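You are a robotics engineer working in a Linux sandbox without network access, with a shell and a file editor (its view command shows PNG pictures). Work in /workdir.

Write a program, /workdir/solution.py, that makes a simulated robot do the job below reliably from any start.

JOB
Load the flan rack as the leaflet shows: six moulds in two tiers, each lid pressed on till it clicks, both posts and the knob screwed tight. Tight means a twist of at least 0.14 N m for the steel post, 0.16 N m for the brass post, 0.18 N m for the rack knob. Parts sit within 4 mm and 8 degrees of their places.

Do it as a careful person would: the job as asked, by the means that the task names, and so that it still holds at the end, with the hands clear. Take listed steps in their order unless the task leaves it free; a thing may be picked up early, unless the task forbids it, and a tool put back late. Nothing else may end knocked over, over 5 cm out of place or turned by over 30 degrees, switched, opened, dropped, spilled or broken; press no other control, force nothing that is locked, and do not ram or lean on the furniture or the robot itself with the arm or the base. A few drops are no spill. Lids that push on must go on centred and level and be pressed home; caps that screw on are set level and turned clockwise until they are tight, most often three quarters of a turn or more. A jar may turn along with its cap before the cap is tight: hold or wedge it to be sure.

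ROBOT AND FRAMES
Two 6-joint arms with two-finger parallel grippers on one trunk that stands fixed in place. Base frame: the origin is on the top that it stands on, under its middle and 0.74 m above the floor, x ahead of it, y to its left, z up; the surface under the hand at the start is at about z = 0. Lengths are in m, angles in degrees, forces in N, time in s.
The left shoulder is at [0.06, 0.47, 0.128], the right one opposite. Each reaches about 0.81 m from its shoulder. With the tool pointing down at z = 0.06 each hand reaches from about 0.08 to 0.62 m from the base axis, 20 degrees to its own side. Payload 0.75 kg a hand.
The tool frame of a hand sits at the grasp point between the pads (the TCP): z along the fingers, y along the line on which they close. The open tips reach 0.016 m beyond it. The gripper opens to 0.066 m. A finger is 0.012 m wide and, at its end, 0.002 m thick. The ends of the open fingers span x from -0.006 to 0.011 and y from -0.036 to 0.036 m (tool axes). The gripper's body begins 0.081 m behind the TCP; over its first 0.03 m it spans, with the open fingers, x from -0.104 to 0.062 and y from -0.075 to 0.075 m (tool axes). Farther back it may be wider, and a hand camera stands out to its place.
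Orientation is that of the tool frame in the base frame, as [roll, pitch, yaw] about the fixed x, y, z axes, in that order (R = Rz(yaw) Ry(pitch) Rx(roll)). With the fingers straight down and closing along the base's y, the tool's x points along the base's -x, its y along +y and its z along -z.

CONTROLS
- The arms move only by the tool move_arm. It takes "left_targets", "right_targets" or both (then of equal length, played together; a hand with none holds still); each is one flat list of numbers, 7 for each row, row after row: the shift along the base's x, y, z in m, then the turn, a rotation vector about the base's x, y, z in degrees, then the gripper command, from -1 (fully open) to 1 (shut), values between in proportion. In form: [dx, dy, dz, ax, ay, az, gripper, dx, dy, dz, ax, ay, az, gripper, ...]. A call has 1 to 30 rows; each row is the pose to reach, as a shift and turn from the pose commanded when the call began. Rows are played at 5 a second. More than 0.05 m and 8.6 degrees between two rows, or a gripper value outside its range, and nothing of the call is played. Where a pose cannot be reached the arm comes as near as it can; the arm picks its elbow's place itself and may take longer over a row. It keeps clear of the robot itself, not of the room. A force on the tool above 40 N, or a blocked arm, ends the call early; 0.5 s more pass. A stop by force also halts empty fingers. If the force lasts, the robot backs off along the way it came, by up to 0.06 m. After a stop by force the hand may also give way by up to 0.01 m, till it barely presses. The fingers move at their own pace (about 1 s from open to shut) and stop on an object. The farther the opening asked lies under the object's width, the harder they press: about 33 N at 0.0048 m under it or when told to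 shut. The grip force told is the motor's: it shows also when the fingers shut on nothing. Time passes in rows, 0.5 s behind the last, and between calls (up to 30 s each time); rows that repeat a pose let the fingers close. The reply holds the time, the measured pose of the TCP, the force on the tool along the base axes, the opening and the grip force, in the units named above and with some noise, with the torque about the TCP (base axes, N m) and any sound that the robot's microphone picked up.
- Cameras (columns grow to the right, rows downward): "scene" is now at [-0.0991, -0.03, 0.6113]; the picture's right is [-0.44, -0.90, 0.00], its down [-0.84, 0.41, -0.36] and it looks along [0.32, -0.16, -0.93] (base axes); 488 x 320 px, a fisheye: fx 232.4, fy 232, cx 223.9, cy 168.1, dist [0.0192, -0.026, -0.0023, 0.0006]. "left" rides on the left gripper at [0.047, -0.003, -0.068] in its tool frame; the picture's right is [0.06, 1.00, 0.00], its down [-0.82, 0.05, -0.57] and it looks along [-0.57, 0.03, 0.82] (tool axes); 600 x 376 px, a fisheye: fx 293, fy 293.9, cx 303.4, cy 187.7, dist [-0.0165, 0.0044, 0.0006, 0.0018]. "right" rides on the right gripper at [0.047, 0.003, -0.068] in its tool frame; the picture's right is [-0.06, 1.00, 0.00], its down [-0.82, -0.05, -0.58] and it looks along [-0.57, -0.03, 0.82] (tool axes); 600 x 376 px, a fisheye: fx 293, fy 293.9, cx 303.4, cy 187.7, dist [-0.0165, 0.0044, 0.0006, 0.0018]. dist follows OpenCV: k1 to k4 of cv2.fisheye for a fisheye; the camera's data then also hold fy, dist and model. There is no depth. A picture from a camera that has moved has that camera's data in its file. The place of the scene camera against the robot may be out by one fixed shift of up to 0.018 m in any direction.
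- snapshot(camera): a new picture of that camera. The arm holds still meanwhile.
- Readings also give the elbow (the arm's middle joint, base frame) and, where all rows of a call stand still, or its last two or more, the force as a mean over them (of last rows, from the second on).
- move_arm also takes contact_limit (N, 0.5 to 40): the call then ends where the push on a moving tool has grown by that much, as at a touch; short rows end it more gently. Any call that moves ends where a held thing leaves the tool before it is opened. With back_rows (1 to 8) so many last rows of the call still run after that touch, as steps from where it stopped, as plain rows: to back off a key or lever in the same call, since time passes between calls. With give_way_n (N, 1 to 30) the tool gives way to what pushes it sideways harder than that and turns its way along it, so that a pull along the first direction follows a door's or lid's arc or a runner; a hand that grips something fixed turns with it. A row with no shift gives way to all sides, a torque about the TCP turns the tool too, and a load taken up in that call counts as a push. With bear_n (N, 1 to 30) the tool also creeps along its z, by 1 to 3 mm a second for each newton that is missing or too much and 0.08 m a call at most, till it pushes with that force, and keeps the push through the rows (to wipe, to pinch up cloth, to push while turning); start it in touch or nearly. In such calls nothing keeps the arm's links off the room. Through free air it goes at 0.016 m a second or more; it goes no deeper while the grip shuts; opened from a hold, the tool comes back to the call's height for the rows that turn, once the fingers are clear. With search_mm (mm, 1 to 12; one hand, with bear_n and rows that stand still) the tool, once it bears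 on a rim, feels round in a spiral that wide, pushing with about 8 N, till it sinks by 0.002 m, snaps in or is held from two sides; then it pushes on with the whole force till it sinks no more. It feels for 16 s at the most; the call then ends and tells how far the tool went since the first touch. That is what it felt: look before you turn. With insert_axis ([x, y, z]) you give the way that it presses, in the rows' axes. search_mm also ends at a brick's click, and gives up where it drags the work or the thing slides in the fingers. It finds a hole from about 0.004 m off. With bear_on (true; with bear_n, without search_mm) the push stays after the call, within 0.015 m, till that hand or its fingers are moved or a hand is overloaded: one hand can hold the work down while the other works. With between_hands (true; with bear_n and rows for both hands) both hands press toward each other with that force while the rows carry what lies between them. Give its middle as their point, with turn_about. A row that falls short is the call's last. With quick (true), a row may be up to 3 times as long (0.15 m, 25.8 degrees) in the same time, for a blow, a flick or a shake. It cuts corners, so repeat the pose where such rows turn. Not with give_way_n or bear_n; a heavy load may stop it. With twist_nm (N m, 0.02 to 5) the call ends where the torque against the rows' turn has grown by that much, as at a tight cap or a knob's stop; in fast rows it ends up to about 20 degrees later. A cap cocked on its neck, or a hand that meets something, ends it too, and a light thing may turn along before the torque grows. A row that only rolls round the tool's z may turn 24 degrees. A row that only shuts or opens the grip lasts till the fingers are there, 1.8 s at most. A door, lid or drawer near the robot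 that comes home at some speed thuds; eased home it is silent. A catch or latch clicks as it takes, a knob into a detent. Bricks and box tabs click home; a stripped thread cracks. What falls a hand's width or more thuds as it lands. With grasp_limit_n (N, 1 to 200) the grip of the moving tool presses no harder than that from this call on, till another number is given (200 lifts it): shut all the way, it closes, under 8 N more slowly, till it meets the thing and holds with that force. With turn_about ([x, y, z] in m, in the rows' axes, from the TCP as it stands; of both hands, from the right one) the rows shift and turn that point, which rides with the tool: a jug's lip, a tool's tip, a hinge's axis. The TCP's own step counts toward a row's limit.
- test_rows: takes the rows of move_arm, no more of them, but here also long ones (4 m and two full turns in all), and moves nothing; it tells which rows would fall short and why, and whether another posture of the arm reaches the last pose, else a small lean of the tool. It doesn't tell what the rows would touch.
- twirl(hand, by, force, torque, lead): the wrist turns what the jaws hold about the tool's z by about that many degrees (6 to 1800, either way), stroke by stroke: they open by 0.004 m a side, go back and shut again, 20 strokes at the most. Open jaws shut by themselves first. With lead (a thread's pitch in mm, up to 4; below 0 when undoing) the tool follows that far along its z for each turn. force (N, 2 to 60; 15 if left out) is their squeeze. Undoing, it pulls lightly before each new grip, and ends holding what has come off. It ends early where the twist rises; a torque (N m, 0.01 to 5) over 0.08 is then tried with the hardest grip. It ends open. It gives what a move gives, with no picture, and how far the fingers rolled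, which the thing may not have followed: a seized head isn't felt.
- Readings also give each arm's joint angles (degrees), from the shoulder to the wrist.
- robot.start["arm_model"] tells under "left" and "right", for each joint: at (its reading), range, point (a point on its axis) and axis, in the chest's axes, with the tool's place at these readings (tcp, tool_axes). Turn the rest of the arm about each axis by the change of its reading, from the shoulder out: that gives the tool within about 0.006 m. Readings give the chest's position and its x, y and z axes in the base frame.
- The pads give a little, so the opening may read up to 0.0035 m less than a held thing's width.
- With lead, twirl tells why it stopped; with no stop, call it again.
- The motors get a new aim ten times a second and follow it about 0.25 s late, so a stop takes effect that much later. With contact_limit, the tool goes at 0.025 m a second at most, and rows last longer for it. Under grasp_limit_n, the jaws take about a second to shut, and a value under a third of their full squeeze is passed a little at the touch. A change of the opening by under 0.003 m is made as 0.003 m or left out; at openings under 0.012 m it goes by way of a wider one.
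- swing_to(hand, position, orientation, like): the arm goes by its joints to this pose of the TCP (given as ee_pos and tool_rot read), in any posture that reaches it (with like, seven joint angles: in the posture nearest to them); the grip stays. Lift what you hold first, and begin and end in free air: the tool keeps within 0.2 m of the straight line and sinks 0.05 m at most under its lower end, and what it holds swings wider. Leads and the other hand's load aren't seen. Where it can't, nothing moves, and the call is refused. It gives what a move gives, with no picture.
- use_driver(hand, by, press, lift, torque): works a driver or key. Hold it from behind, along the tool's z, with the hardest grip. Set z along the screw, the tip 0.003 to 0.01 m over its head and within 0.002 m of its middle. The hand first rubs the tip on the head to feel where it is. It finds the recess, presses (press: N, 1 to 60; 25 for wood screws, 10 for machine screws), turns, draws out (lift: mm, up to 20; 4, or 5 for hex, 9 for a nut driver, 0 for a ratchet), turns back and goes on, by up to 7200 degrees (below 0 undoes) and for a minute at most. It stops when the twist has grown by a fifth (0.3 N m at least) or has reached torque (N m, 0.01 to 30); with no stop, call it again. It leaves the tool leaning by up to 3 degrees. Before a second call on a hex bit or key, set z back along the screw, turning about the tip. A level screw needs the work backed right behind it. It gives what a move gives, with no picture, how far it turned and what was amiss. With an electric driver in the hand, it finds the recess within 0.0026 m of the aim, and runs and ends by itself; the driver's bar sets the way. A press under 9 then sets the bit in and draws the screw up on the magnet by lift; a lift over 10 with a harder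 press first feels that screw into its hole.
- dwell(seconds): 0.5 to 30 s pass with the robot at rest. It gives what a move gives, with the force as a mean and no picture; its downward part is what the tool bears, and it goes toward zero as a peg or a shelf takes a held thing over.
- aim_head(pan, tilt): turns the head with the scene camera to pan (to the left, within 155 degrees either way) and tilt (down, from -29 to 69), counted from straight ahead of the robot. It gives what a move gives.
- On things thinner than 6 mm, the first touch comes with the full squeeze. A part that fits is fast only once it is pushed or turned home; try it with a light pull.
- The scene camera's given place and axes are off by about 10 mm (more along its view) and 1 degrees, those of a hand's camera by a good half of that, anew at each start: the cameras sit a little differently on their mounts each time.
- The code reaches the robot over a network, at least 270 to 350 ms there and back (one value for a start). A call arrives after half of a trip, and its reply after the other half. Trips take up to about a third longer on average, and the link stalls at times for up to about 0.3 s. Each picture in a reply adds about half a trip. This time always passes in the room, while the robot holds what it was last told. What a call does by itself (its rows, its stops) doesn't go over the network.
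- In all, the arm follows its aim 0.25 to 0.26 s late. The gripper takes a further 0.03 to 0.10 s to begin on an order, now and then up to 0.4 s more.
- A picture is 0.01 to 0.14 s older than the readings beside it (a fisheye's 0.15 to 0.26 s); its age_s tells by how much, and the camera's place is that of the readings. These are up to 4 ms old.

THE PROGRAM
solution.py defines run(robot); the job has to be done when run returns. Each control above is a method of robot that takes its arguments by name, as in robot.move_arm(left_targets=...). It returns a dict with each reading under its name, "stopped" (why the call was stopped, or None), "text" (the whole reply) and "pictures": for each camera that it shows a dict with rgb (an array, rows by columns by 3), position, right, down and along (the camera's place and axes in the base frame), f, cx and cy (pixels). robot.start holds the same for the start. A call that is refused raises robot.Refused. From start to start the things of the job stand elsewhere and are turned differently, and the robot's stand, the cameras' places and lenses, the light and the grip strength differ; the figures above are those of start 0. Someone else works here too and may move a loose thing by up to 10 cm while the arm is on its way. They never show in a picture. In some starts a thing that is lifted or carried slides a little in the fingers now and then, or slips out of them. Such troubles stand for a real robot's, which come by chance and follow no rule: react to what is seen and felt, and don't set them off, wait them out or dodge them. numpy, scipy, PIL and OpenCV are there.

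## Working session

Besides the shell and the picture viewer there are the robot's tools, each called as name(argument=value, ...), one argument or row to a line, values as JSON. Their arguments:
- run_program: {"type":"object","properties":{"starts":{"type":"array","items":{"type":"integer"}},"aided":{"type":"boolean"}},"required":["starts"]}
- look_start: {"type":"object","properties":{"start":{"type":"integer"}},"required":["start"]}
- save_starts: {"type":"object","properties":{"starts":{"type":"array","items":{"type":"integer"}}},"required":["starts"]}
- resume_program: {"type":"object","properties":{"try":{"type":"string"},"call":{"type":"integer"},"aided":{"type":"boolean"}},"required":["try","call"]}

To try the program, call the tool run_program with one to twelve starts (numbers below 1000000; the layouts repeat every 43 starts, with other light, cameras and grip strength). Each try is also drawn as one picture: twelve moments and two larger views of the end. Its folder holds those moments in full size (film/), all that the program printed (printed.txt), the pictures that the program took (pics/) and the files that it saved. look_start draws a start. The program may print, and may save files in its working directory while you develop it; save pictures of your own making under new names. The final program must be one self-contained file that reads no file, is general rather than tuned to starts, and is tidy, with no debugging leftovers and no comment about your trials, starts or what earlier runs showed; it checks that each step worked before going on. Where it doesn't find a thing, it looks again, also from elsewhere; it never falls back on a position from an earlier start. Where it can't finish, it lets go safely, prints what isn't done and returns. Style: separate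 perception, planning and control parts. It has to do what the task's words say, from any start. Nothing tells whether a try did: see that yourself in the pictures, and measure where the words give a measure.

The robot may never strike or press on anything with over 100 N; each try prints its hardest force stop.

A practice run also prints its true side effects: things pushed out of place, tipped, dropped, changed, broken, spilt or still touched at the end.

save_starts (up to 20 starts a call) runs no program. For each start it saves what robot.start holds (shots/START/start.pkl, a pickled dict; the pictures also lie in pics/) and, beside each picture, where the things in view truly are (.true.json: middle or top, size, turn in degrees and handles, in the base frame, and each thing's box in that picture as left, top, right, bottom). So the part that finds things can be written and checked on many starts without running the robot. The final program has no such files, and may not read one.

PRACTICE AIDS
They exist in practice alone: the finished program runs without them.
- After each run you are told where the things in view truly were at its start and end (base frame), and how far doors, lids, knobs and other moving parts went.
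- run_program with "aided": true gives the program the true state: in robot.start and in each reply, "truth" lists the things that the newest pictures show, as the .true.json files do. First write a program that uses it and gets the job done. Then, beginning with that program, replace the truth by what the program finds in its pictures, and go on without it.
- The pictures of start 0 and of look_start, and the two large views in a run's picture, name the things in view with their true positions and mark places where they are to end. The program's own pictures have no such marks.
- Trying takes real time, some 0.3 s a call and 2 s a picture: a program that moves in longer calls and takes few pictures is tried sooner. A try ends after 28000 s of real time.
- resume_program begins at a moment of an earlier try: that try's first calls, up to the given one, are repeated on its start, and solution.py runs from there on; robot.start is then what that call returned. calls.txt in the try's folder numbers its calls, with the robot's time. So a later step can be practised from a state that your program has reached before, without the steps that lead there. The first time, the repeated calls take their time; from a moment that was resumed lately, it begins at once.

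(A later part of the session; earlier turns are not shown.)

View /workdir/my/a.png

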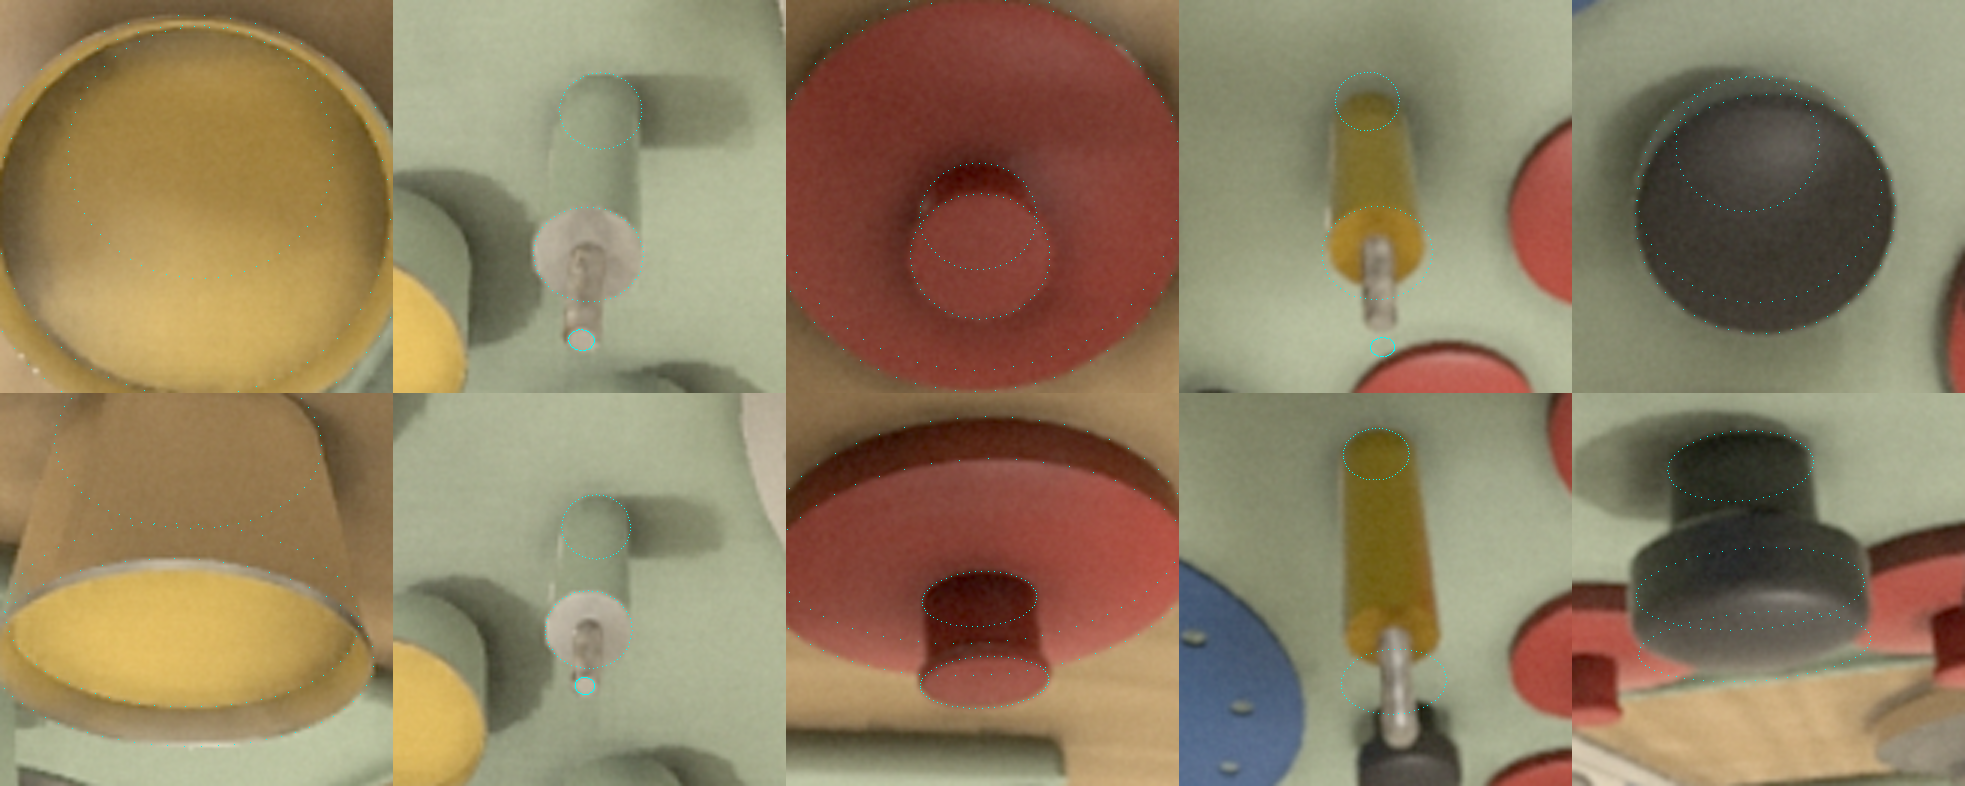

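```bash
cd /workdir && ls -la . src dev my runs && cat src/a_geometry.py
```

```text
.:
total 64
drwxr-xr-x  9 agent agent  4096 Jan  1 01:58 .
drwxr-xr-x 22 root  root   4096 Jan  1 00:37 ..
drwxr-xr-x  2 agent agent  4096 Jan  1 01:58 dev
drwxr-xr-x  2 agent agent  4096 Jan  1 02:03 my
drwxr-xr-x  2 agent agent  4096 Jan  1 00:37 pics
drwxr-xr-x  7 agent agent  4096 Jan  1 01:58 runs
drwxr-xr-x 22 agent agent  4096 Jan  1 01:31 shots
-rw-r--r--  1 agent agent 21878 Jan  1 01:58 solution.py
drwxr-xr-x  2 agent agent  4096 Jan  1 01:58 src
drwxr-xr-x  3 agent agent  4096 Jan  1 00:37 start0

dev:
total 36
drwxr-xr-x 2 agent agent 4096 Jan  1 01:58 .
drwxr-xr-x 9 agent agent 4096 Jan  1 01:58 ..
-rw-r--r-- 1 agent agent 1592 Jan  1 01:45 e1.py
-rw-r--r-- 1 agent agent 2614 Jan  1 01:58 e2.py
-rw-r--r-- 1 agent agent 1351 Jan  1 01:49 kin.py
-rw-r--r-- 1 agent agent 7468 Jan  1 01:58 tmp_parts.py
-rw-r--r-- 1 agent agent 3203 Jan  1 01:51 vis.py
-rw-r--r-- 1 agent agent 2175 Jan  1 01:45 x0.py

my:
total 13432
drwxr-xr-x 2 agent agent    4096 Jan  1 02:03 .
drwxr-xr-x 9 agent agent    4096 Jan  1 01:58 ..
-rw-r--r-- 1 agent agent 1385722 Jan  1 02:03 a.png
-rw-r--r-- 1 agent agent 4027932 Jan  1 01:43 b.png
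-rw-r--r-- 1 agent agent    4217 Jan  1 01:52 basefit.py
-rw-r--r-- 1 agent agent   19264 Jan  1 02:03 core.py
-rw-r--r-- 1 agent agent    2757 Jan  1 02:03 dims.py
-rw-r--r-- 1 agent agent     402 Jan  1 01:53 err.py
-rw-r--r-- 1 agent agent    1837 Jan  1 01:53 errfit.py
-rw-r--r-- 1 agent agent    2216 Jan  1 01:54 fing.py
-rw-r--r-- 1 agent agent     642 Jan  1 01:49 fr.py
-rw-r--r-- 1 agent agent     416 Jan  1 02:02 j.py
-rw-r--r-- 1 agent agent 4973271 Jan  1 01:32 mont.png
-rw-r--r-- 1 agent agent     679 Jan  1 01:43 mont.py
-rw-r--r-- 1 agent agent  207671 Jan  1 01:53 poses.pkl
-rw-r--r-- 1 agent agent 1516775 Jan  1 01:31 s0.png
-rw-r--r-- 1 agent agent 1556479 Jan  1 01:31 s1.png
-rw-r--r-- 1 agent agent     524 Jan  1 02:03 show.py
-rw-r--r-- 1 agent agent    1418 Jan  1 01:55 stiff.py

runs:
total 28
drwxr-xr-x 7 agent agent 4096 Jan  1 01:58 .
drwxr-xr-x 9 agent agent 4096 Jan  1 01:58 ..
drwxr-xr-x 3 agent agent 4096 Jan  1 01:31 002_start1
drwxr-xr-x 4 agent agent 4096 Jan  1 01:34 003_start1
drwxr-xr-x 4 agent agent 4096 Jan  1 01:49 004_start1
drwxr-xr-x 4 agent agent 4096 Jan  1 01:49 004_start2
drwxr-xr-x 4 agent agent 4096 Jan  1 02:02 005_start1

src:
total 24
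drwxr-xr-x 2 agent agent 4096 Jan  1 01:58 .
drwxr-xr-x 9 agent agent 4096 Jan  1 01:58 ..
-rw-r--r-- 1 agent agent 4113 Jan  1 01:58 a_geometry.py
-rw-r--r-- 1 agent agent 7683 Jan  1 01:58 b_picture.py
"""Load the flan rack: two tiers of three lidded moulds, two posts, shelf, cover and knob.

The file has four parts: geometry, perception, planning and control, followed by the job itself.
Poses are 4 x 4 matrices in the robot's base frame; lengths are in m, angles in rad.
"""
from collections import namedtuple

import cv2
import numpy as np
from scipy.ndimage import gaussian_filter1d
from scipy.optimize import least_squares
from scipy.spatial.transform import Rotation

# ======================================================================================
# Geometry
# ======================================================================================
MM = 0.001
DEG = np.pi / 180
UP = np.array([0.0, 0.0, 1.0])


class Trouble(Exception):
    """A step did not work."""


def rot(vector):
    return cv2.Rodrigues(np.array(vector, float))[0]


def rotvec(matrix):
    return Rotation.from_matrix(matrix).as_rotvec()


def pose(position=(0, 0, 0), rotation=None):
    frame = np.eye(4)
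    frame[:3, 3] = position
    if rotation is not None:
        frame[:3, :3] = rotation
    return frame


def inverse(frame):
    return pose(-frame[:3, :3].T @ frame[:3, 3], frame[:3, :3].T)


def apply(frame, points):
    return np.asarray(points) @ frame[:3, :3].T + frame[:3, 3]


def nudged(frame, step):
    """The frame shifted by step[:3] and turned about its own origin by step[3:]."""
    return pose(frame[:3, 3] + step[:3], rot(step[3:]) @ frame[:3, :3])


def step_between(start, end):
    return np.r_[end[:3, 3] - start[:3, 3], rotvec(end[:3, :3] @ start[:3, :3].T)]


def raised(frame, height):
    return pose(frame[:3, 3] + height * UP, frame[:3, :3])


def upright(position, yaw=0.0):
    return pose(position, rot(yaw * UP))


def yaw_of(frame):
    return np.arctan2(frame[1, 0] - frame[0, 1], frame[0, 0] + frame[1, 1])


def tilt_of(frame):
    return np.arccos(np.clip(frame[2, 2], -1, 1))


def wrap(angle, period=2 * np.pi):
    return (angle + period / 2) % period - period / 2


def heading(angle):
    return np.stack([np.cos(angle), np.sin(angle), 0 * angle], -1)


def flat_distance(a, b):
    return np.hypot(a[0] - b[0], a[1] - b[1])


def tool_rotation(yaw, lean=0.0):
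    """Fingers down, the camera looking toward yaw, the tips leaning that way by lean."""
    return rot(yaw * UP) @ rot([0, -lean, 0]) @ np.diag([-1.0, 1.0, -1.0])


class Kinematics:
    """The six moving joints of one arm, from the robot's own arm model."""

    JOINTS = [0, 1, 3, 4, 5, 6]

    def __init__(self, model, chest):
        def pick(key):
            return np.array(model[key], float)[self.JOINTS]
        self.home = pick('at') * DEG
        self.points = pick('point') + chest
        self.axes = pick('axis') / np.linalg.norm(pick('axis'), axis=1)[:, None]
        self.low, self.high = pick('range').T * DEG
        axes = Rotation.from_matrix(np.array(model['tool_axes']).T).as_matrix()
        self.tool = pose(np.array(model['tcp']) + chest, axes)
        self.shoulder = self.points[1]

    def chain(self, q):
        """The tool's pose and its Jacobian."""
        turn, shift, points, axes = np.eye(3), np.zeros(3), [], []
        for axis, point, angle in zip(self.axes, self.points, q - self.home):
            points.append(turn @ point + shift)
            axes.append(turn @ axis)
            turn = turn @ rot(axis * angle)
            shift = points[-1] - turn @ point
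        tool = pose(shift, turn) @ self.tool
        return tool, np.vstack([np.cross(axes, tool[:3, 3] - points).T, np.array(axes).T])

    def forward(self, q):
        return self.chain(q)[0]

    def solve(self, target, seed):
        """Joint angles near the seed that give this pose, or None."""
        q = np.array(seed, float)
        for _ in range(25):
            tool, jacobian = self.chain(q)
            error = step_between(tool, target)
            if np.abs(error).max() < 1e-6:
                return q
            change = np.linalg.solve(jacobian.T @ jacobian + 1e-7 * np.eye(6), jacobian.T @ error)
            q += change * min(1.0, 0.5 / np.abs(change).max())
        return None
```

```bash
cd /workdir && cat src/b_picture.py && cat dev/tmp_parts.py && cat dev/e2.py
```

```text
# ======================================================================================
# Perception: pictures and edge fitting
# ======================================================================================
Edges = namedtuple('Edges', 'points along outward channel sign strength')
Fit = namedtuple('Fit', 'pose support spread information')


class Picture:
    """A fisheye picture with the pose of its camera (x right, y down, z along the view)."""

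    def __init__(self, data):
        self.rgb = data['rgb'].astype(np.float32)
        self.focal = np.array([data['f'], data.get('fy', data['f'])])
        self.centre = np.array([data['cx'], data['cy']])
        self.dist = np.array(data['dist'], float)
        axes = np.array([data['right'], data['down'], data['along']], float).T
        self.pose = pose(data['position'], Rotation.from_matrix(axes).as_matrix())
        self.channels = {}
        self.hidden = np.zeros(self.rgb.shape[:2], np.float32)

    def pixels(self, points):
        """Pixels of points given in the camera's frame."""
        radius = np.maximum(np.hypot(points[..., 0], points[..., 1]), 1e-9)
        angle = np.arctan2(radius, points[..., 2])
        bent = angle * (1 + angle ** 2 * np.polyval(self.dist[::-1], np.minimum(angle, 1.4) ** 2))
        return points[..., :2] * (bent / radius)[..., None] * self.focal + self.centre

    def project(self, points):
        return self.pixels(apply(inverse(self.pose), points))

    def channel(self, name):
        if name not in self.channels:
            red, green, blue = self.rgb.transpose(2, 0, 1)
            total = red + green + blue + 30
            mix = {'warm': red - blue, 'red': red - green, 'green': green - (red + blue) / 2,
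                   'yellow': green - blue}
            if name in mix:
                self.channels[name] = 3 * mix[name] / total
            else:
                self.channels[name] = total / 300 if name == 'light' else np.log(total)
        return self.channels[name]

    def sample(self, image, pixels):
        grid = pixels.reshape(-1, pixels.shape[-2], 2).astype(np.float32)
        values = cv2.remap(image, grid[..., 0], grid[..., 1], cv2.INTER_LINEAR,
                           borderMode=cv2.BORDER_REPLICATE)
        return values.reshape(pixels.shape[:-1] + image.shape[2:])

    def shows(self, pixels):
        """Which pixels lie inside the lens's image and are not behind the fingers."""
        height, width = self.hidden.shape
        inside = np.all((pixels > 3) & (pixels < [width - 4, height - 4]), axis=-1)
        inside &= np.linalg.norm((pixels - self.centre) / self.focal, axis=-1) < 1.04
        return inside & (self.sample(self.hidden, pixels) < 0.01)

    def find_edges(self, frame, edges, reach):
        """Search across each model edge; gives the pixels found, their normals and masks."""
        local = inverse(self.pose) @ frame
        at = self.pixels(apply(local, edges.points))
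        along = self.pixels(apply(local, edges.points + 1e-4 * edges.along)) - at
        along /= np.linalg.norm(along, axis=1)[:, None] + 1e-12
        normal = along[:, ::-1] * [1, -1]
        outward = self.pixels(apply(local, edges.points + 1e-4 * edges.outward)) - at
        normal *= np.where((outward * normal).sum(1) < 0, -1, 1)[:, None]
        offsets = np.arange(-reach - 2, reach + 2.01, 0.5)
        grid = at[:, None] + offsets[None, :, None] * normal[:, None]
        image = self.rgb if edges.channel == 'colour' else self.channel(edges.channel)
        profile = sum(self.sample(image, grid + side * along[:, None])
                      for side in (-1.5, -0.5, 0.5, 1.5)) / 4
        slope = 2 * gaussian_filter1d(profile, 1.6, axis=1, order=1, mode='nearest')
        if edges.channel == 'colour':
            slope = np.linalg.norm(slope, axis=2) / (profile.mean((1, 2))[:, None] + 10)
        slope = slope * edges.sign if edges.sign else np.abs(slope)
        merit = slope * np.exp(-0.5 * (offsets / (1.2 * reach)) ** 2)
        best = merit[:, 4:-4].argmax(1) + 4
        before, peak, after = (slope[np.arange(len(at)), best + k] for k in (-1, 0, 1))
        fine = np.clip(0.5 * (before - after) / (before - 2 * peak + after - 1e-12), -0.5, 0.5)
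        found = at + (offsets[best] + 0.5 * fine)[:, None] * normal
        visible = self.shows(at)
        good = (peak >= np.maximum(before, after)) & (peak > edges.strength)
        return found, normal, visible & good & self.shows(found), visible


def circle_edges(radius, height, channel, sign, strength, count=72, centre=(0, 0)):
    outward = heading(np.arange(count) * 2 * np.pi / count)
    points = radius * outward + [centre[0], centre[1], height]
    return Edges(points, np.cross(UP, outward), outward, channel, sign, strength)


def line_edges(start, end, outward, channel, sign, strength, count=12, margin=0.1):
    start, end = np.array(start, float), np.array(end, float)
    points = start + np.linspace(margin, 1 - margin, count)[:, None] * (end - start)
    along = np.tile((end - start) / np.linalg.norm(end - start), (count, 1))
    return Edges(points, along, np.tile(outward, (count, 1)), channel, sign, strength)


def only(edges, keep):
    return edges._replace(points=edges.points[keep], along=edges.along[keep],
                          outward=edges.outward[keep])


def facing(edges, eye):
    """How squarely each edge's outward side faces the eye, seen from above (tangent of the angle)."""
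    sight = eye - edges.points
    return (sight * edges.outward).sum(1) / np.maximum(np.abs(sight[:, 2]), 1e-6)


def fit_edges(picture, model, guess, sigma, reaches, covered=None):
    """Fit a pose so that the model's edges lie on those in the picture.

    model(eye) lists the edges seen from a point in the model's frame; sigma is how far the
    pose may lie from the guess; covered(points) tells which points other parts hide.
    """
    step, to_camera = np.zeros(6), inverse(picture.pose)
    for reach in reaches:
        frame = nudged(guess, step)
        matches, visible = [], 0
        for edges in model(apply(inverse(frame), picture.pose[:3, 3])):
            if covered is not None and len(edges.points):
                edges = only(edges, ~covered(apply(frame, edges.points)))
            if len(edges.points):
                found, normal, good, shown = picture.find_edges(frame, edges, reach)
                matches.append(np.hstack([edges.points, found, normal])[good])
                visible += shown.sum()
        if sum(map(len, matches)) < 8:
            return Fit(guess, 0.0, np.inf, np.zeros((6, 6)))
        points, found, normal = np.split(np.vstack(matches), [3, 5], axis=1)

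        def misses(change):
            seen = picture.pixels(apply(to_camera @ nudged(guess, change), points))
            return ((seen - found) * normal).sum(1)

        for scale in np.maximum(reach * np.array([0.6, 0.35, 0.2, 0.12, 0.12]), 0.35):
            miss = misses(step)
            slopes = np.array([misses(step + 1e-6 * unit) - miss for unit in np.eye(6)]).T / 1e-6
            weight = 1 / (1 + (miss / scale) ** 2) / max(scale, 0.6) ** 2
            information = slopes.T @ (slopes * weight[:, None])
            step = step - np.linalg.solve(information + np.diag(sigma ** -2.0),
                                          slopes.T @ (weight * miss) + step / sigma ** 2)
    miss = np.abs(misses(step))
    spread = np.sqrt(np.diag(np.linalg.inv(information + np.diag(sigma ** -2.0))))
    return Fit(nudged(guess, step), (miss < 0.9).sum() / max(visible, 1), spread, information)


def sigmas(flat, height, tilt, turn):
    return np.array([flat, flat, height, tilt, tilt, turn], float)

def ring_edges(top, eye):
    out=[]
    for k in range(3):
        c=0.056*heading(k*120*DEG)
        for r,h,sign,side,least in ((.0231,0,-1,-1,.1),(.0245,.0068,1,-1,.1),(.026,0,1,1,.3),(.026,.0068,-1,1,.3)):
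            e=circle_edges(r,top+h,'shade',sign,.03,40,c)
            out.append(only(e,side*facing(e,eye)>least))
    return out
def base_rim(eye): return [circle_edges(.09,.012,'warm',1,.02,120)]
def base_model(eye): return base_rim(eye)+ring_edges(.012,eye)
def shelf_rim(eye): return [circle_edges(.09,.002,'red',-1,.01,120)]
def shelf_model(eye): return shelf_rim(eye)+ring_edges(.002,eye)
def cover_rim(eye): return [circle_edges(.09,.002,'warm',1,.05,120)]
def finger_model(gap):
    out=[]
    for s in(1,-1):
        def P(x,y,z): return [x*MM,s*(gap/2+y*MM),z*MM]
        out+=[line_edges(P(8.53,0,16),P(-1.42,0,16),[0,-s,0],'light',1,.04,10,.2),
              line_edges(P(-1.42,0,16),P(-15.81,4.01,-24),[0,-s,0],'light',1,.04,20,.06),
              line_edges(P(8.53,1.68,16),P(13.33,13.18,-9),[1,s,0],'light',1,.04,16,.06)]
    return out
def ring_yaw(picture,frame,top):
    yaws=np.arange(0,120)*DEG
    c=0.056*heading(yaws[:,None]+np.arange(3)*120*DEG)+[0,0,top+.0034]
    o=heading(np.arange(40)*2*np.pi/40)
    px=[picture.project(apply(frame,c[:,:,None]+r*o)) for r in(.018,.0242,.031)]
    a,b,d=[picture.sample(picture.channel('shade'),p) for p in px]
    ok=picture.shows(px[0])&picture.shows(px[2])
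    return yaws[(np.clip(np.minimum(a,d)-b,-.2,.2)*ok).sum((1,2)).argmax()]
def hide_dark(picture):
    m=(cv2.GaussianBlur(picture.rgb.max(2),(0,0),1)<60).astype(np.uint8)
    m=cv2.morphologyEx(m,cv2.MORPH_OPEN,np.ones((7,7),np.uint8))
    picture.hidden=cv2.dilate(m,np.ones((9,9),np.uint8)).astype(np.float32)
def fit_fingers(picture,tool,gap):
    edges=finger_model(gap)
    P=np.vstack([e.points for e in edges]); O=np.vstack([e.outward for e in edges])
    g=np.arange(-15,15.1,1.5)*MM
    S=np.stack(np.meshgrid(g,g,g),-1).reshape(-1,1,3)
    L=picture.channel('shade')
    a=picture.sample(L,picture.project(apply(tool,P+S+1.2*MM*O))); b=picture.sample(L,picture.project(apply(tool,P+S-1.2*MM*O)))
    best=S[np.clip(a-b,-1,1).sum(1).argmax(),0]
    return fit_edges(picture,lambda eye:edges,tool@pose(best),sigmas(.01,.01,.7*DEG,.7*DEG),(6,4,2,2))

class Arm:
    def __init__(s,robot,side):
        s.robot,s.side=robot,side
        s.kin=Kinematics(robot.start['arm_model'][side],np.array(robot.start['chest position']))
        s.offsets=np.zeros(6); s.band=np.array([.25,.68,.52,.08,.15,.42])*DEG
        s.read(robot.start)
        s.mount=inverse(s.kin.forward(s.q))@Picture(robot.start['pictures'][side]).pose
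        s.aim=s.q-s.sag(s.q); s.centre=np.zeros(6); s.grip=-1.
    def sag(s,q):
        return -s.kin.chain(q)[1][2]*np.array([0,2.3,2.1,0,0,0])*DEG
    def read(s,reply):
        s.reply=reply
        g=lambda k:np.array(reply[s.side+'_'+k],float)
        seed=g('joint angles')[Kinematics.JOINTS]*DEG
        q=s.kin.solve(pose(g('ee_pos'),Rotation.from_euler('xyz',g('tool_rot'),degrees=True).as_matrix()),seed)
        s.q=seed if q is None else q; s.gap=float(g('finger_gap')); s.force=g('contact_force')
    def tool(s): return s.kin.forward(s.q+s.offsets)
    def joints(s,T,seed):
        q=s.kin.solve(T,seed+s.offsets)
        if q is None: raise Trouble('out of reach')
        return q-s.offsets
    def lag(s): return s.aim+s.sag(s.q)-s.q
    def play(s,aims,hold=0,**kw):
        T0=s.kin.forward(s.aim); rows=[]
        for a in list(aims)+[aims[-1]]*hold:
            d=step_between(T0,s.kin.forward(a)); rows+=[*d[:3],*(d[3:]/DEG),s.grip]
        q0=s.q
        r=s.robot.move_arm(**{s.side+'_targets':[float(x) for x in rows]},**kw)
        s.read(r); s.aim=aims[-1]
        s.centre=np.clip(s.centre,s.lag()-s.band,s.lag()+s.band)
        LOG.append(dict(kind='play',side=s.side,q0=q0,q=s.q,aim=s.aim,lag=s.lag(),centre=s.centre.copy(),n=len(aims),text=r['text'],stopped=r['stopped']))
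        if r['stopped']: print('stopped',r['stopped'])
        return r
    def track(s,qs,hold=0,share=1.0,**kw):
        lag=s.lag()-s.centre; prev=s.q; aims=[]
        for q in qs:
            d=q-prev; go=np.abs(d)>0.02*DEG
            want=np.sign(d)*s.band
            lag=np.where(go,lag+share*(want-lag),lag); prev=np.where(go,q,prev)
            aims.append(prev-s.sag(prev)+s.centre+lag)
        before=qs[-2] if len(qs)>1 else s.q
        r=s.play(aims,hold,**kw)
        moved=s.q-before; sure=(np.abs(moved)>0.15*DEG)&(moved*(qs[-1]-before)>0)
        s.centre=np.where(sure,s.lag()-np.sign(moved)*s.band,s.centre)
        return r
    def move(s,*targets,pace=.028,hold=0):
        qs=[]; q=s.q; T0=s.tool()
        for T in targets:
            d=step_between(T0,T); n=int(np.ceil(max(np.linalg.norm(d[:3])/pace,np.linalg.norm(d[3:])/(6*DEG),1e-3)))
            fr=list(np.arange(1,n+1)/n)
            if T is targets[-1] and n>1: fr=fr[:-1]+[1-.4/n,1-.1/n,1]
            for f in fr: q=s.joints(nudged(T0,d*f),q); qs.append(q)
            T0=T
        while qs:
            s.track(qs[:28],hold); qs=qs[28:]
    def settle(s,T,flat=.3*MM,height=.7*MM,tries=6):
        for i in range(tries):
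            e=step_between(s.tool(),T)
            if np.hypot(*e[:2])<flat and abs(e[2])<height and np.linalg.norm(e[3:5])<.4*DEG: break
            s.track([s.joints(T,s.q)],share=.8)
        return i,step_between(s.tool(),T)
    def look(s,tag=''):
        data=s.robot.snapshot(camera=s.side)['pictures'][s.side]
        p=Picture(data); p.q=s.q.copy(); p.gap=s.gap; p.pose=s.tool()@s.mount
        LOG.append(dict(kind='look',side=s.side,tag=tag,data=data,q=s.q,gap=s.gap,pose=p.pose,tool=s.tool()))
        return p
    def set_gap(s,gap):
        s.grip=float(np.clip(1-gap/.033,-1,1)); return s.play([s.aim])
    def azimuth(s,p): return np.arctan2(*(np.array(p[:2])-s.kin.shoulder[:2])[::-1])
LOG=[]
def calibrate(arm,centre,rim,model,top):
    az=arm.azimuth(centre); obs=[]; yaw=None
    far=flat_distance(centre,arm.kin.shoulder)
    for i,(dy,lean,z) in enumerate(((0,8,.14),(70,0,.13),(-70,0,.13),(0,-10,.12),(0,20,.13))):
        y=az+dy*DEG
        arm.move(pose(centre+z*UP-.02*heading(y),tool_rotation(y,lean*DEG)),hold=1)
        p=arm.look('cal')
        if i==0:
            F=fit_fingers(p,arm.tool(),arm.gap); arm.mount=inverse(F.pose)@p.pose; print('fingers',F.support,step_between(arm.tool(),F.pose).round(4))
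            p.pose=arm.tool()@arm.mount
        hide_dark(p)
        f=fit_edges(p,rim,upright(centre),sigmas(.02,.01,5*DEG,1e-6),(30,15,6,3))
        y=ring_yaw(p,f.pose,top); yaw=y if yaw is None else yaw; y=yaw+wrap(y-yaw,120*DEG)
        f=fit_edges(p,model,f.pose@upright([0,0,0],y),sigmas(.02,.01,5*DEG,5*DEG),(4,3,2))
        obs.append((p.q,inverse(f.pose)@p.pose)); print(i,round(f.support,2),(f.spread*1e3).round(2))
    m0=arm.mount
    def res(x):
        M=nudged(m0,x[6:12]); B=upright(centre+x[12:15],yaw+x[15])
        return np.concatenate([step_between(arm.kin.forward(q+x[:6])@M,B@rel)/sigmas(.3*MM,.3*MM,.1*DEG,.1*DEG) for q,rel in obs]+[x/np.r_[np.array([.6,.6,.6,2,2,2])*DEG,[.2*MM]*3,[.15*DEG,.4*DEG,.15*DEG],.03,.03,.001,1]])
    x=least_squares(res,np.zeros(16)).x
    arm.offsets=x[:6]; arm.mount=nudged(m0,x[6:12])
    print('offsets',(x[:6]/DEG).round(2),'mount',(x[6:9]/MM).round(2),(x[9:12]/DEG).round(2),'plate',(x[12:15]/MM).round(2),'rms',np.sqrt(np.mean(res(x)**2)).round(2))
    return upright(centre+x[12:15],yaw+x[15])
import pickle
def run(robot):
    try: go(robot)
    finally: pickle.dump(LOG,open('log.pkl','wb'))
def go(robot):
    LOG.append(dict(kind='start',r=robot.start))
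    tr=lambda n:[np.array([*t['centre'][:2],t['foot_top_z'][0]]) for t in robot.start['truth'] if t['name']==n]
    L,R=Arm(robot,'left'),Arm(robot,'right')
    b=tr('flan rack base')[0]; sh=tr('rack shelf')[0]
    calibrate(L,sh,shelf_rim,shelf_model,.002)
    B=calibrate(R,b,base_rim,base_model,.012)
    rng=np.random.default_rng(0); az=R.azimuth(b)
    for k in range(3):
        T=pose(b+.056*heading(k*2.1)+.09*UP,tool_rotation(az+rng.uniform(-1,1)))
        R.move(raised(T,.03)); print('hover',(step_between(R.tool(),raised(T,.03))[:3]/MM).round(2))
        for h in(.03,.01,.003):
            if h<.03: R.move(raised(T,h),pace=.008); print(' down',(step_between(R.tool(),raised(T,h))[:3]/MM).round(2))
            n,e=R.settle(raised(T,h)); print('  settle',n,(e[:3]/MM).round(2),(e[3:]/DEG).round(2))
        for _ in range(2):
            R.read(robot.dwell(seconds=1.5)); print('  dwell',(step_between(R.tool(),raised(T,h))[:3]/MM).round(2))
    def views(A,c,tag,specs):
        az=A.azimuth(c)
        for dy,lean,z,back in specs:
            y=az+dy*DEG
            A.move(pose(np.r_[c[:2],z]-back*heading(y),tool_rotation(y,lean*DEG)),hold=1); A.look(tag)
        A.move(pose(np.r_[c[:2],.17],tool_rotation(az)))
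    L.move(pose(sh+.17*UP,tool_rotation(L.azimuth(sh))))
    views(L,sh,'shelf',[(0,0,.07,0),(40,25,.06,.01)])
    m=tr('flan mould'); m0=min(m,key=lambda p:p[0]); 
    L.move(pose(m0+.17*UP,tool_rotation(L.azimuth(m0))))
    views(L,m0,'mould',[(0,0,.12,.01),(0,0,.075,0),(60,25,.08,.02),(90,40,.075,.04)])
    p=tr('steel post')[0]; L.move(pose(p+.17*UP,tool_rotation(L.azimuth(p))))
    views(L,p,'steel',[(0,0,.135,0),(0,0,.135,.04),(30,25,.13,.06),(0,0,.18,.05)])
    L.move(pose([.3,.4,.25],tool_rotation(0)))
    c=tr('rack cover')[0]; R.move(pose(b+.17*UP,tool_rotation(az)),pose(c+.17*UP,tool_rotation(0)))
    views(R,c,'cover',[(0,0,.13,.02),(60,0,.12,.02),(0,25,.06,.01),(-40,0,.06,0)])
    l=min(tr('mould lid'),key=lambda p:p[0]); R.move(pose(c+[-.1,.1,.17],tool_rotation(.5)),pose(l+.17*UP,tool_rotation(R.azimuth(l))))
    views(R,l,'lid',[(0,0,.1,.01),(0,0,.05,0),(-60,25,.05,.01),(-60,40,.045,.03)])
    p=c+[-.094,.114,0]; R.move(pose(p+.17*UP,tool_rotation(R.azimuth(p))))
    views(R,p,'brass',[(0,0,.135,0),(0,0,.135,.04),(-30,25,.13,.06)])
    p=c+[.022,.12,0]; R.move(pose(p+.17*UP,tool_rotation(R.azimuth(p))))
    views(R,p,'knob',[(0,0,.13,.0),(30,0,.065,0),(50,20,.06,.02),(50,40,.05,.035)])
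```

```bash
cd /workdir && cat my/show.py my/dims.py my/mont.py && ls runs/005_start1 runs/005_start1/pics | head -80 && cat start0/pics/000_scene.json && ls start0 start0/pics
```

```text
import pickle,sys,cv2,numpy as np
L=pickle.load(open(sys.argv[1]+'/log.pkl','rb'))
tags=sys.argv[2].split(',')
ims=[]
for i,l in enumerate([l for l in L if l['kind']=='look']):
    if l['tag'] in tags:
        im=l['data']['rgb'][:270,120:480,::-1]; im=cv2.resize(im,None,fx=1.35,fy=1.35,interpolation=cv2.INTER_CUBIC); cv2.putText(im,f"{i} {l['tag']}",(4,16),0,.55,(0,255,255),2); ims.append(im)
while len(ims)%4: ims.append(0*ims[0])
cv2.imwrite('my/a.png',np.vstack([np.hstack(ims[i:i+4]) for i in range(0,len(ims),4)]))
import sys,pickle; sys.path.insert(0,'my')
from core import *
np.set_printoptions(precision=2,suppress=True,linewidth=200,sign=' ')
L=[l for l in pickle.load(open('runs/005_start1/log.pkl','rb')) if l['kind']=='look']
def pic(i):
    p=Picture(L[i]['data']); p.pose=L[i]['pose']; return p
def hit(p,uv,z):
    from scipy.optimize import fsolve
    return np.r_[fsolve(lambda x:p.project(np.r_[x,z])-uv,p.pose[:2,3]+p.pose[:2,2]*.1),0]
def px(x,y,col,row): return np.array([(x-486*col)/1.35+120,(y-364*row)/1.35])
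parts={
 'mould':([12,13,14,15],px(226,131,0,0),.042,0,[(27,42,0),(24.5,35,-1),(21.5,0,2)]),
 'steel':([16,17,18,19],px(222,483,0,1),.076,.006,[(9.5,70,0),(3,92,-1),(9.5,0,2)]),
 'lid':([24,25,26,27],px(258,867,0,2),.007,0,[(30,7,-1),(30,0,2),(9,21,0),(8,7,2)]),
 'brass':([28,29,30],px(259,1224,0,3),.076,.006,[(9.5,70,0),(3,92,-1),(9.5,0,2)]),
 'knob':([31,32,33,34],px(1731,1190,3,3),.034,.006,[(16,29,-1),(16,20,1),(10,0,3)]),
}
ims=[]
for name,(idx,uv,zz,z0,circ) in parts.items():
    P=[pic(i) for i in idx]; c=hit(P[0],uv,zz); c[2]=z0
    x0=np.r_[np.array([k[:2] for k in circ],float).ravel(),np.zeros(3*len(P))]; x=x0.copy(); n=2*len(circ)
    def edges(x,j,k):
        fr=upright(c+x[n+3*j:n+3*j+3]*MM); e=circle_edges(x[2*k]*MM,x[2*k+1]*MM,'colour',1,.03,60); return fr,e
    for reach in (5,4,3,3,2,2,2):
        M=[]
        for j,p in enumerate(P):
            for k,(r,z,mode) in enumerate(circ):
                fr,e=edges(x,j,k); f=facing(e,p.pose[:3,3]-fr[:3,3])
                keep={0:f>-99,-1:f<0,1:f>0,2:f>.25,3:f>.7}[mode]
                fo,no,good,vis=p.find_edges(fr,e,reach); M.append((j,k,fo,no,good&keep))
        def res(x):
            o=[((P[j].project(apply(edges(x,j,k)[0],edges(x,j,k)[1].points))-fo)*no).sum(1)[g] for j,k,fo,no,g in M]
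            S=x[n:].reshape(-1,3)
            return np.concatenate(o+[((S-S.mean(0)*[1,1,0])/[.5,.5,.5]).ravel()*.3,(x[:n]-x0[:n])/30])
        x=least_squares(res,x,loss='soft_l1',f_scale=.3).x
    print(name,x[:n].reshape(-1,2).tolist().__repr__()[:0],x[:n].reshape(-1,2).round(1).tolist(),'shift',x[n:].reshape(-1,3).round(1).tolist(),'at',c.round(4))
    for j in (1,len(P)-1):
        p=P[j]; s=5; ctr=p.project(c+[0,0,circ[0][1]*MM*.65]).round().astype(int); w=65
        im=cv2.resize(cv2.getRectSubPix(p.rgb[...,::-1].copy(),(2*w+1,2*w+1),tuple(map(float,ctr))),None,fx=3,fy=3,interpolation=cv2.INTER_CUBIC).clip(0,255)
        im=(255*(im/255)**.7).astype(np.uint8)
        for k in range(len(circ)):
            fr,e=edges(x,j,k)
            for u in (p.project(apply(fr,e.points))-ctr+w+.5)*3-.5: cv2.circle(im,tuple(u.round().astype(int)),0,(255,255,0),1)
        ims.append(im)
cv2.imwrite('my/a.png',np.vstack([np.hstack(ims[0::2]),np.hstack(ims[1::2])]))
import sys, cv2, numpy as np
def mont(files, out, cols=2, scale=1.5):
    ims=[cv2.imread(f) for f in files]
    ims=[cv2.resize(i,None,fx=scale,fy=scale,interpolation=cv2.INTER_CUBIC) for i in ims]
    for i,f in zip(ims,files): cv2.putText(i,f.split('/')[-1],(5,18),0,0.6,(0,255,255),2)
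    h=max(i.shape[0] for i in ims); w=max(i.shape[1] for i in ims)
    ims=[cv2.copyMakeBorder(i,0,h-i.shape[0],0,w-i.shape[1],0) for i in ims]
    while len(ims)%cols: ims.append(np.zeros_like(ims[0]))
    cv2.imwrite(out,np.vstack([np.hstack(ims[i:i+cols]) for i in range(0,len(ims),cols)]))
if __name__=='__main__':
    mont(sys.argv[4:],sys.argv[1],int(sys.argv[2]),float(sys.argv[3]))
runs/005_start1:
calls.txt
film
film.png
log.pkl
pics
printed.txt
solution.py

runs/005_start1/pics:
000_left.json
000_left.png
000_right.json
000_right.png
000_scene.json
000_scene.png
002_left.json
002_left.png
005_left.json
005_left.png
008_left.json
008_left.png
010_left.json
010_left.png
013_left.json
013_left.png
015_right.json
015_right.png
018_right.json
018_right.png
021_right.json
021_right.png
023_right.json
023_right.png
026_right.json
026_right.png
111_left.json
111_left.png
113_left.json
113_left.png
118_left.json
118_left.png
120_left.json
120_left.png
123_left.json
123_left.png
125_left.json
125_left.png
130_left.json
130_left.png
132_left.json
132_left.png
135_left.json
135_left.png
137_left.json
137_left.png
143_right.json
143_right.png
145_right.json
145_right.png
148_right.json
148_right.png
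150_right.json
150_right.png
155_right.json
155_right.png
157_right.json
157_right.png
159_right.json
159_right.png
162_right.json
162_right.png
166_right.json
166_right.png
168_right.json
168_right.png
171_right.json
171_right.png
175_right.json
175_right.png
{"position": [-0.0991, -0.03, 0.6113], "right": [-0.4434, -0.8963, 0.0], "down": [-0.8354, 0.4133, -0.3624], "along": [0.3248, -0.1607, -0.932], "f": 232.4, "cx": 223.9, "cy": 168.1, "fy": 232.0, "dist": [0.0192, -0.026, -0.0023, 0.0006], "model": "fisheye", "age_s": 0.172}start0:
pics

start0/pics:
000_left.json
000_left.png
000_right.json
000_right.png
000_scene.json
000_scene.png
```

View /workdir/start0/pics/000_scene.png

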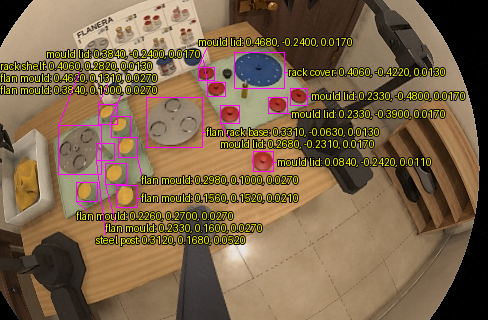

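```bash
cd /workdir && python my/show.py runs/005_start1 shelf,steel,cover,brass,knob,lid && cat runs/005_start1/calls.txt | head -30
```

```text
1 3.1 s move_arm
2 3.5 s snapshot
3 7.9 s move_arm
4 8.2 s snapshot
5 14.7 s move_arm
6 15.0 s snapshot
7 19.1 s move_arm
8 19.5 s snapshot
9 22.3 s move_arm
10 22.7 s snapshot
11 26.9 s move_arm
12 27.2 s snapshot
13 31.6 s move_arm
14 31.9 s snapshot
15 38.4 s move_arm
16 38.7 s snapshot
17 42.8 s move_arm
18 43.1 s snapshot
19 46.0 s move_arm
20 46.4 s snapshot
21 48.9 s move_arm
22 49.9 s move_arm
23 51.1 s move_arm
24 52.1 s move_arm
25 53.2 s move_arm
26 54.2 s move_arm
27 55.3 s move_arm
28 57.2 s move_arm
29 58.2 s move_arm
30 59.2 s move_arm
```

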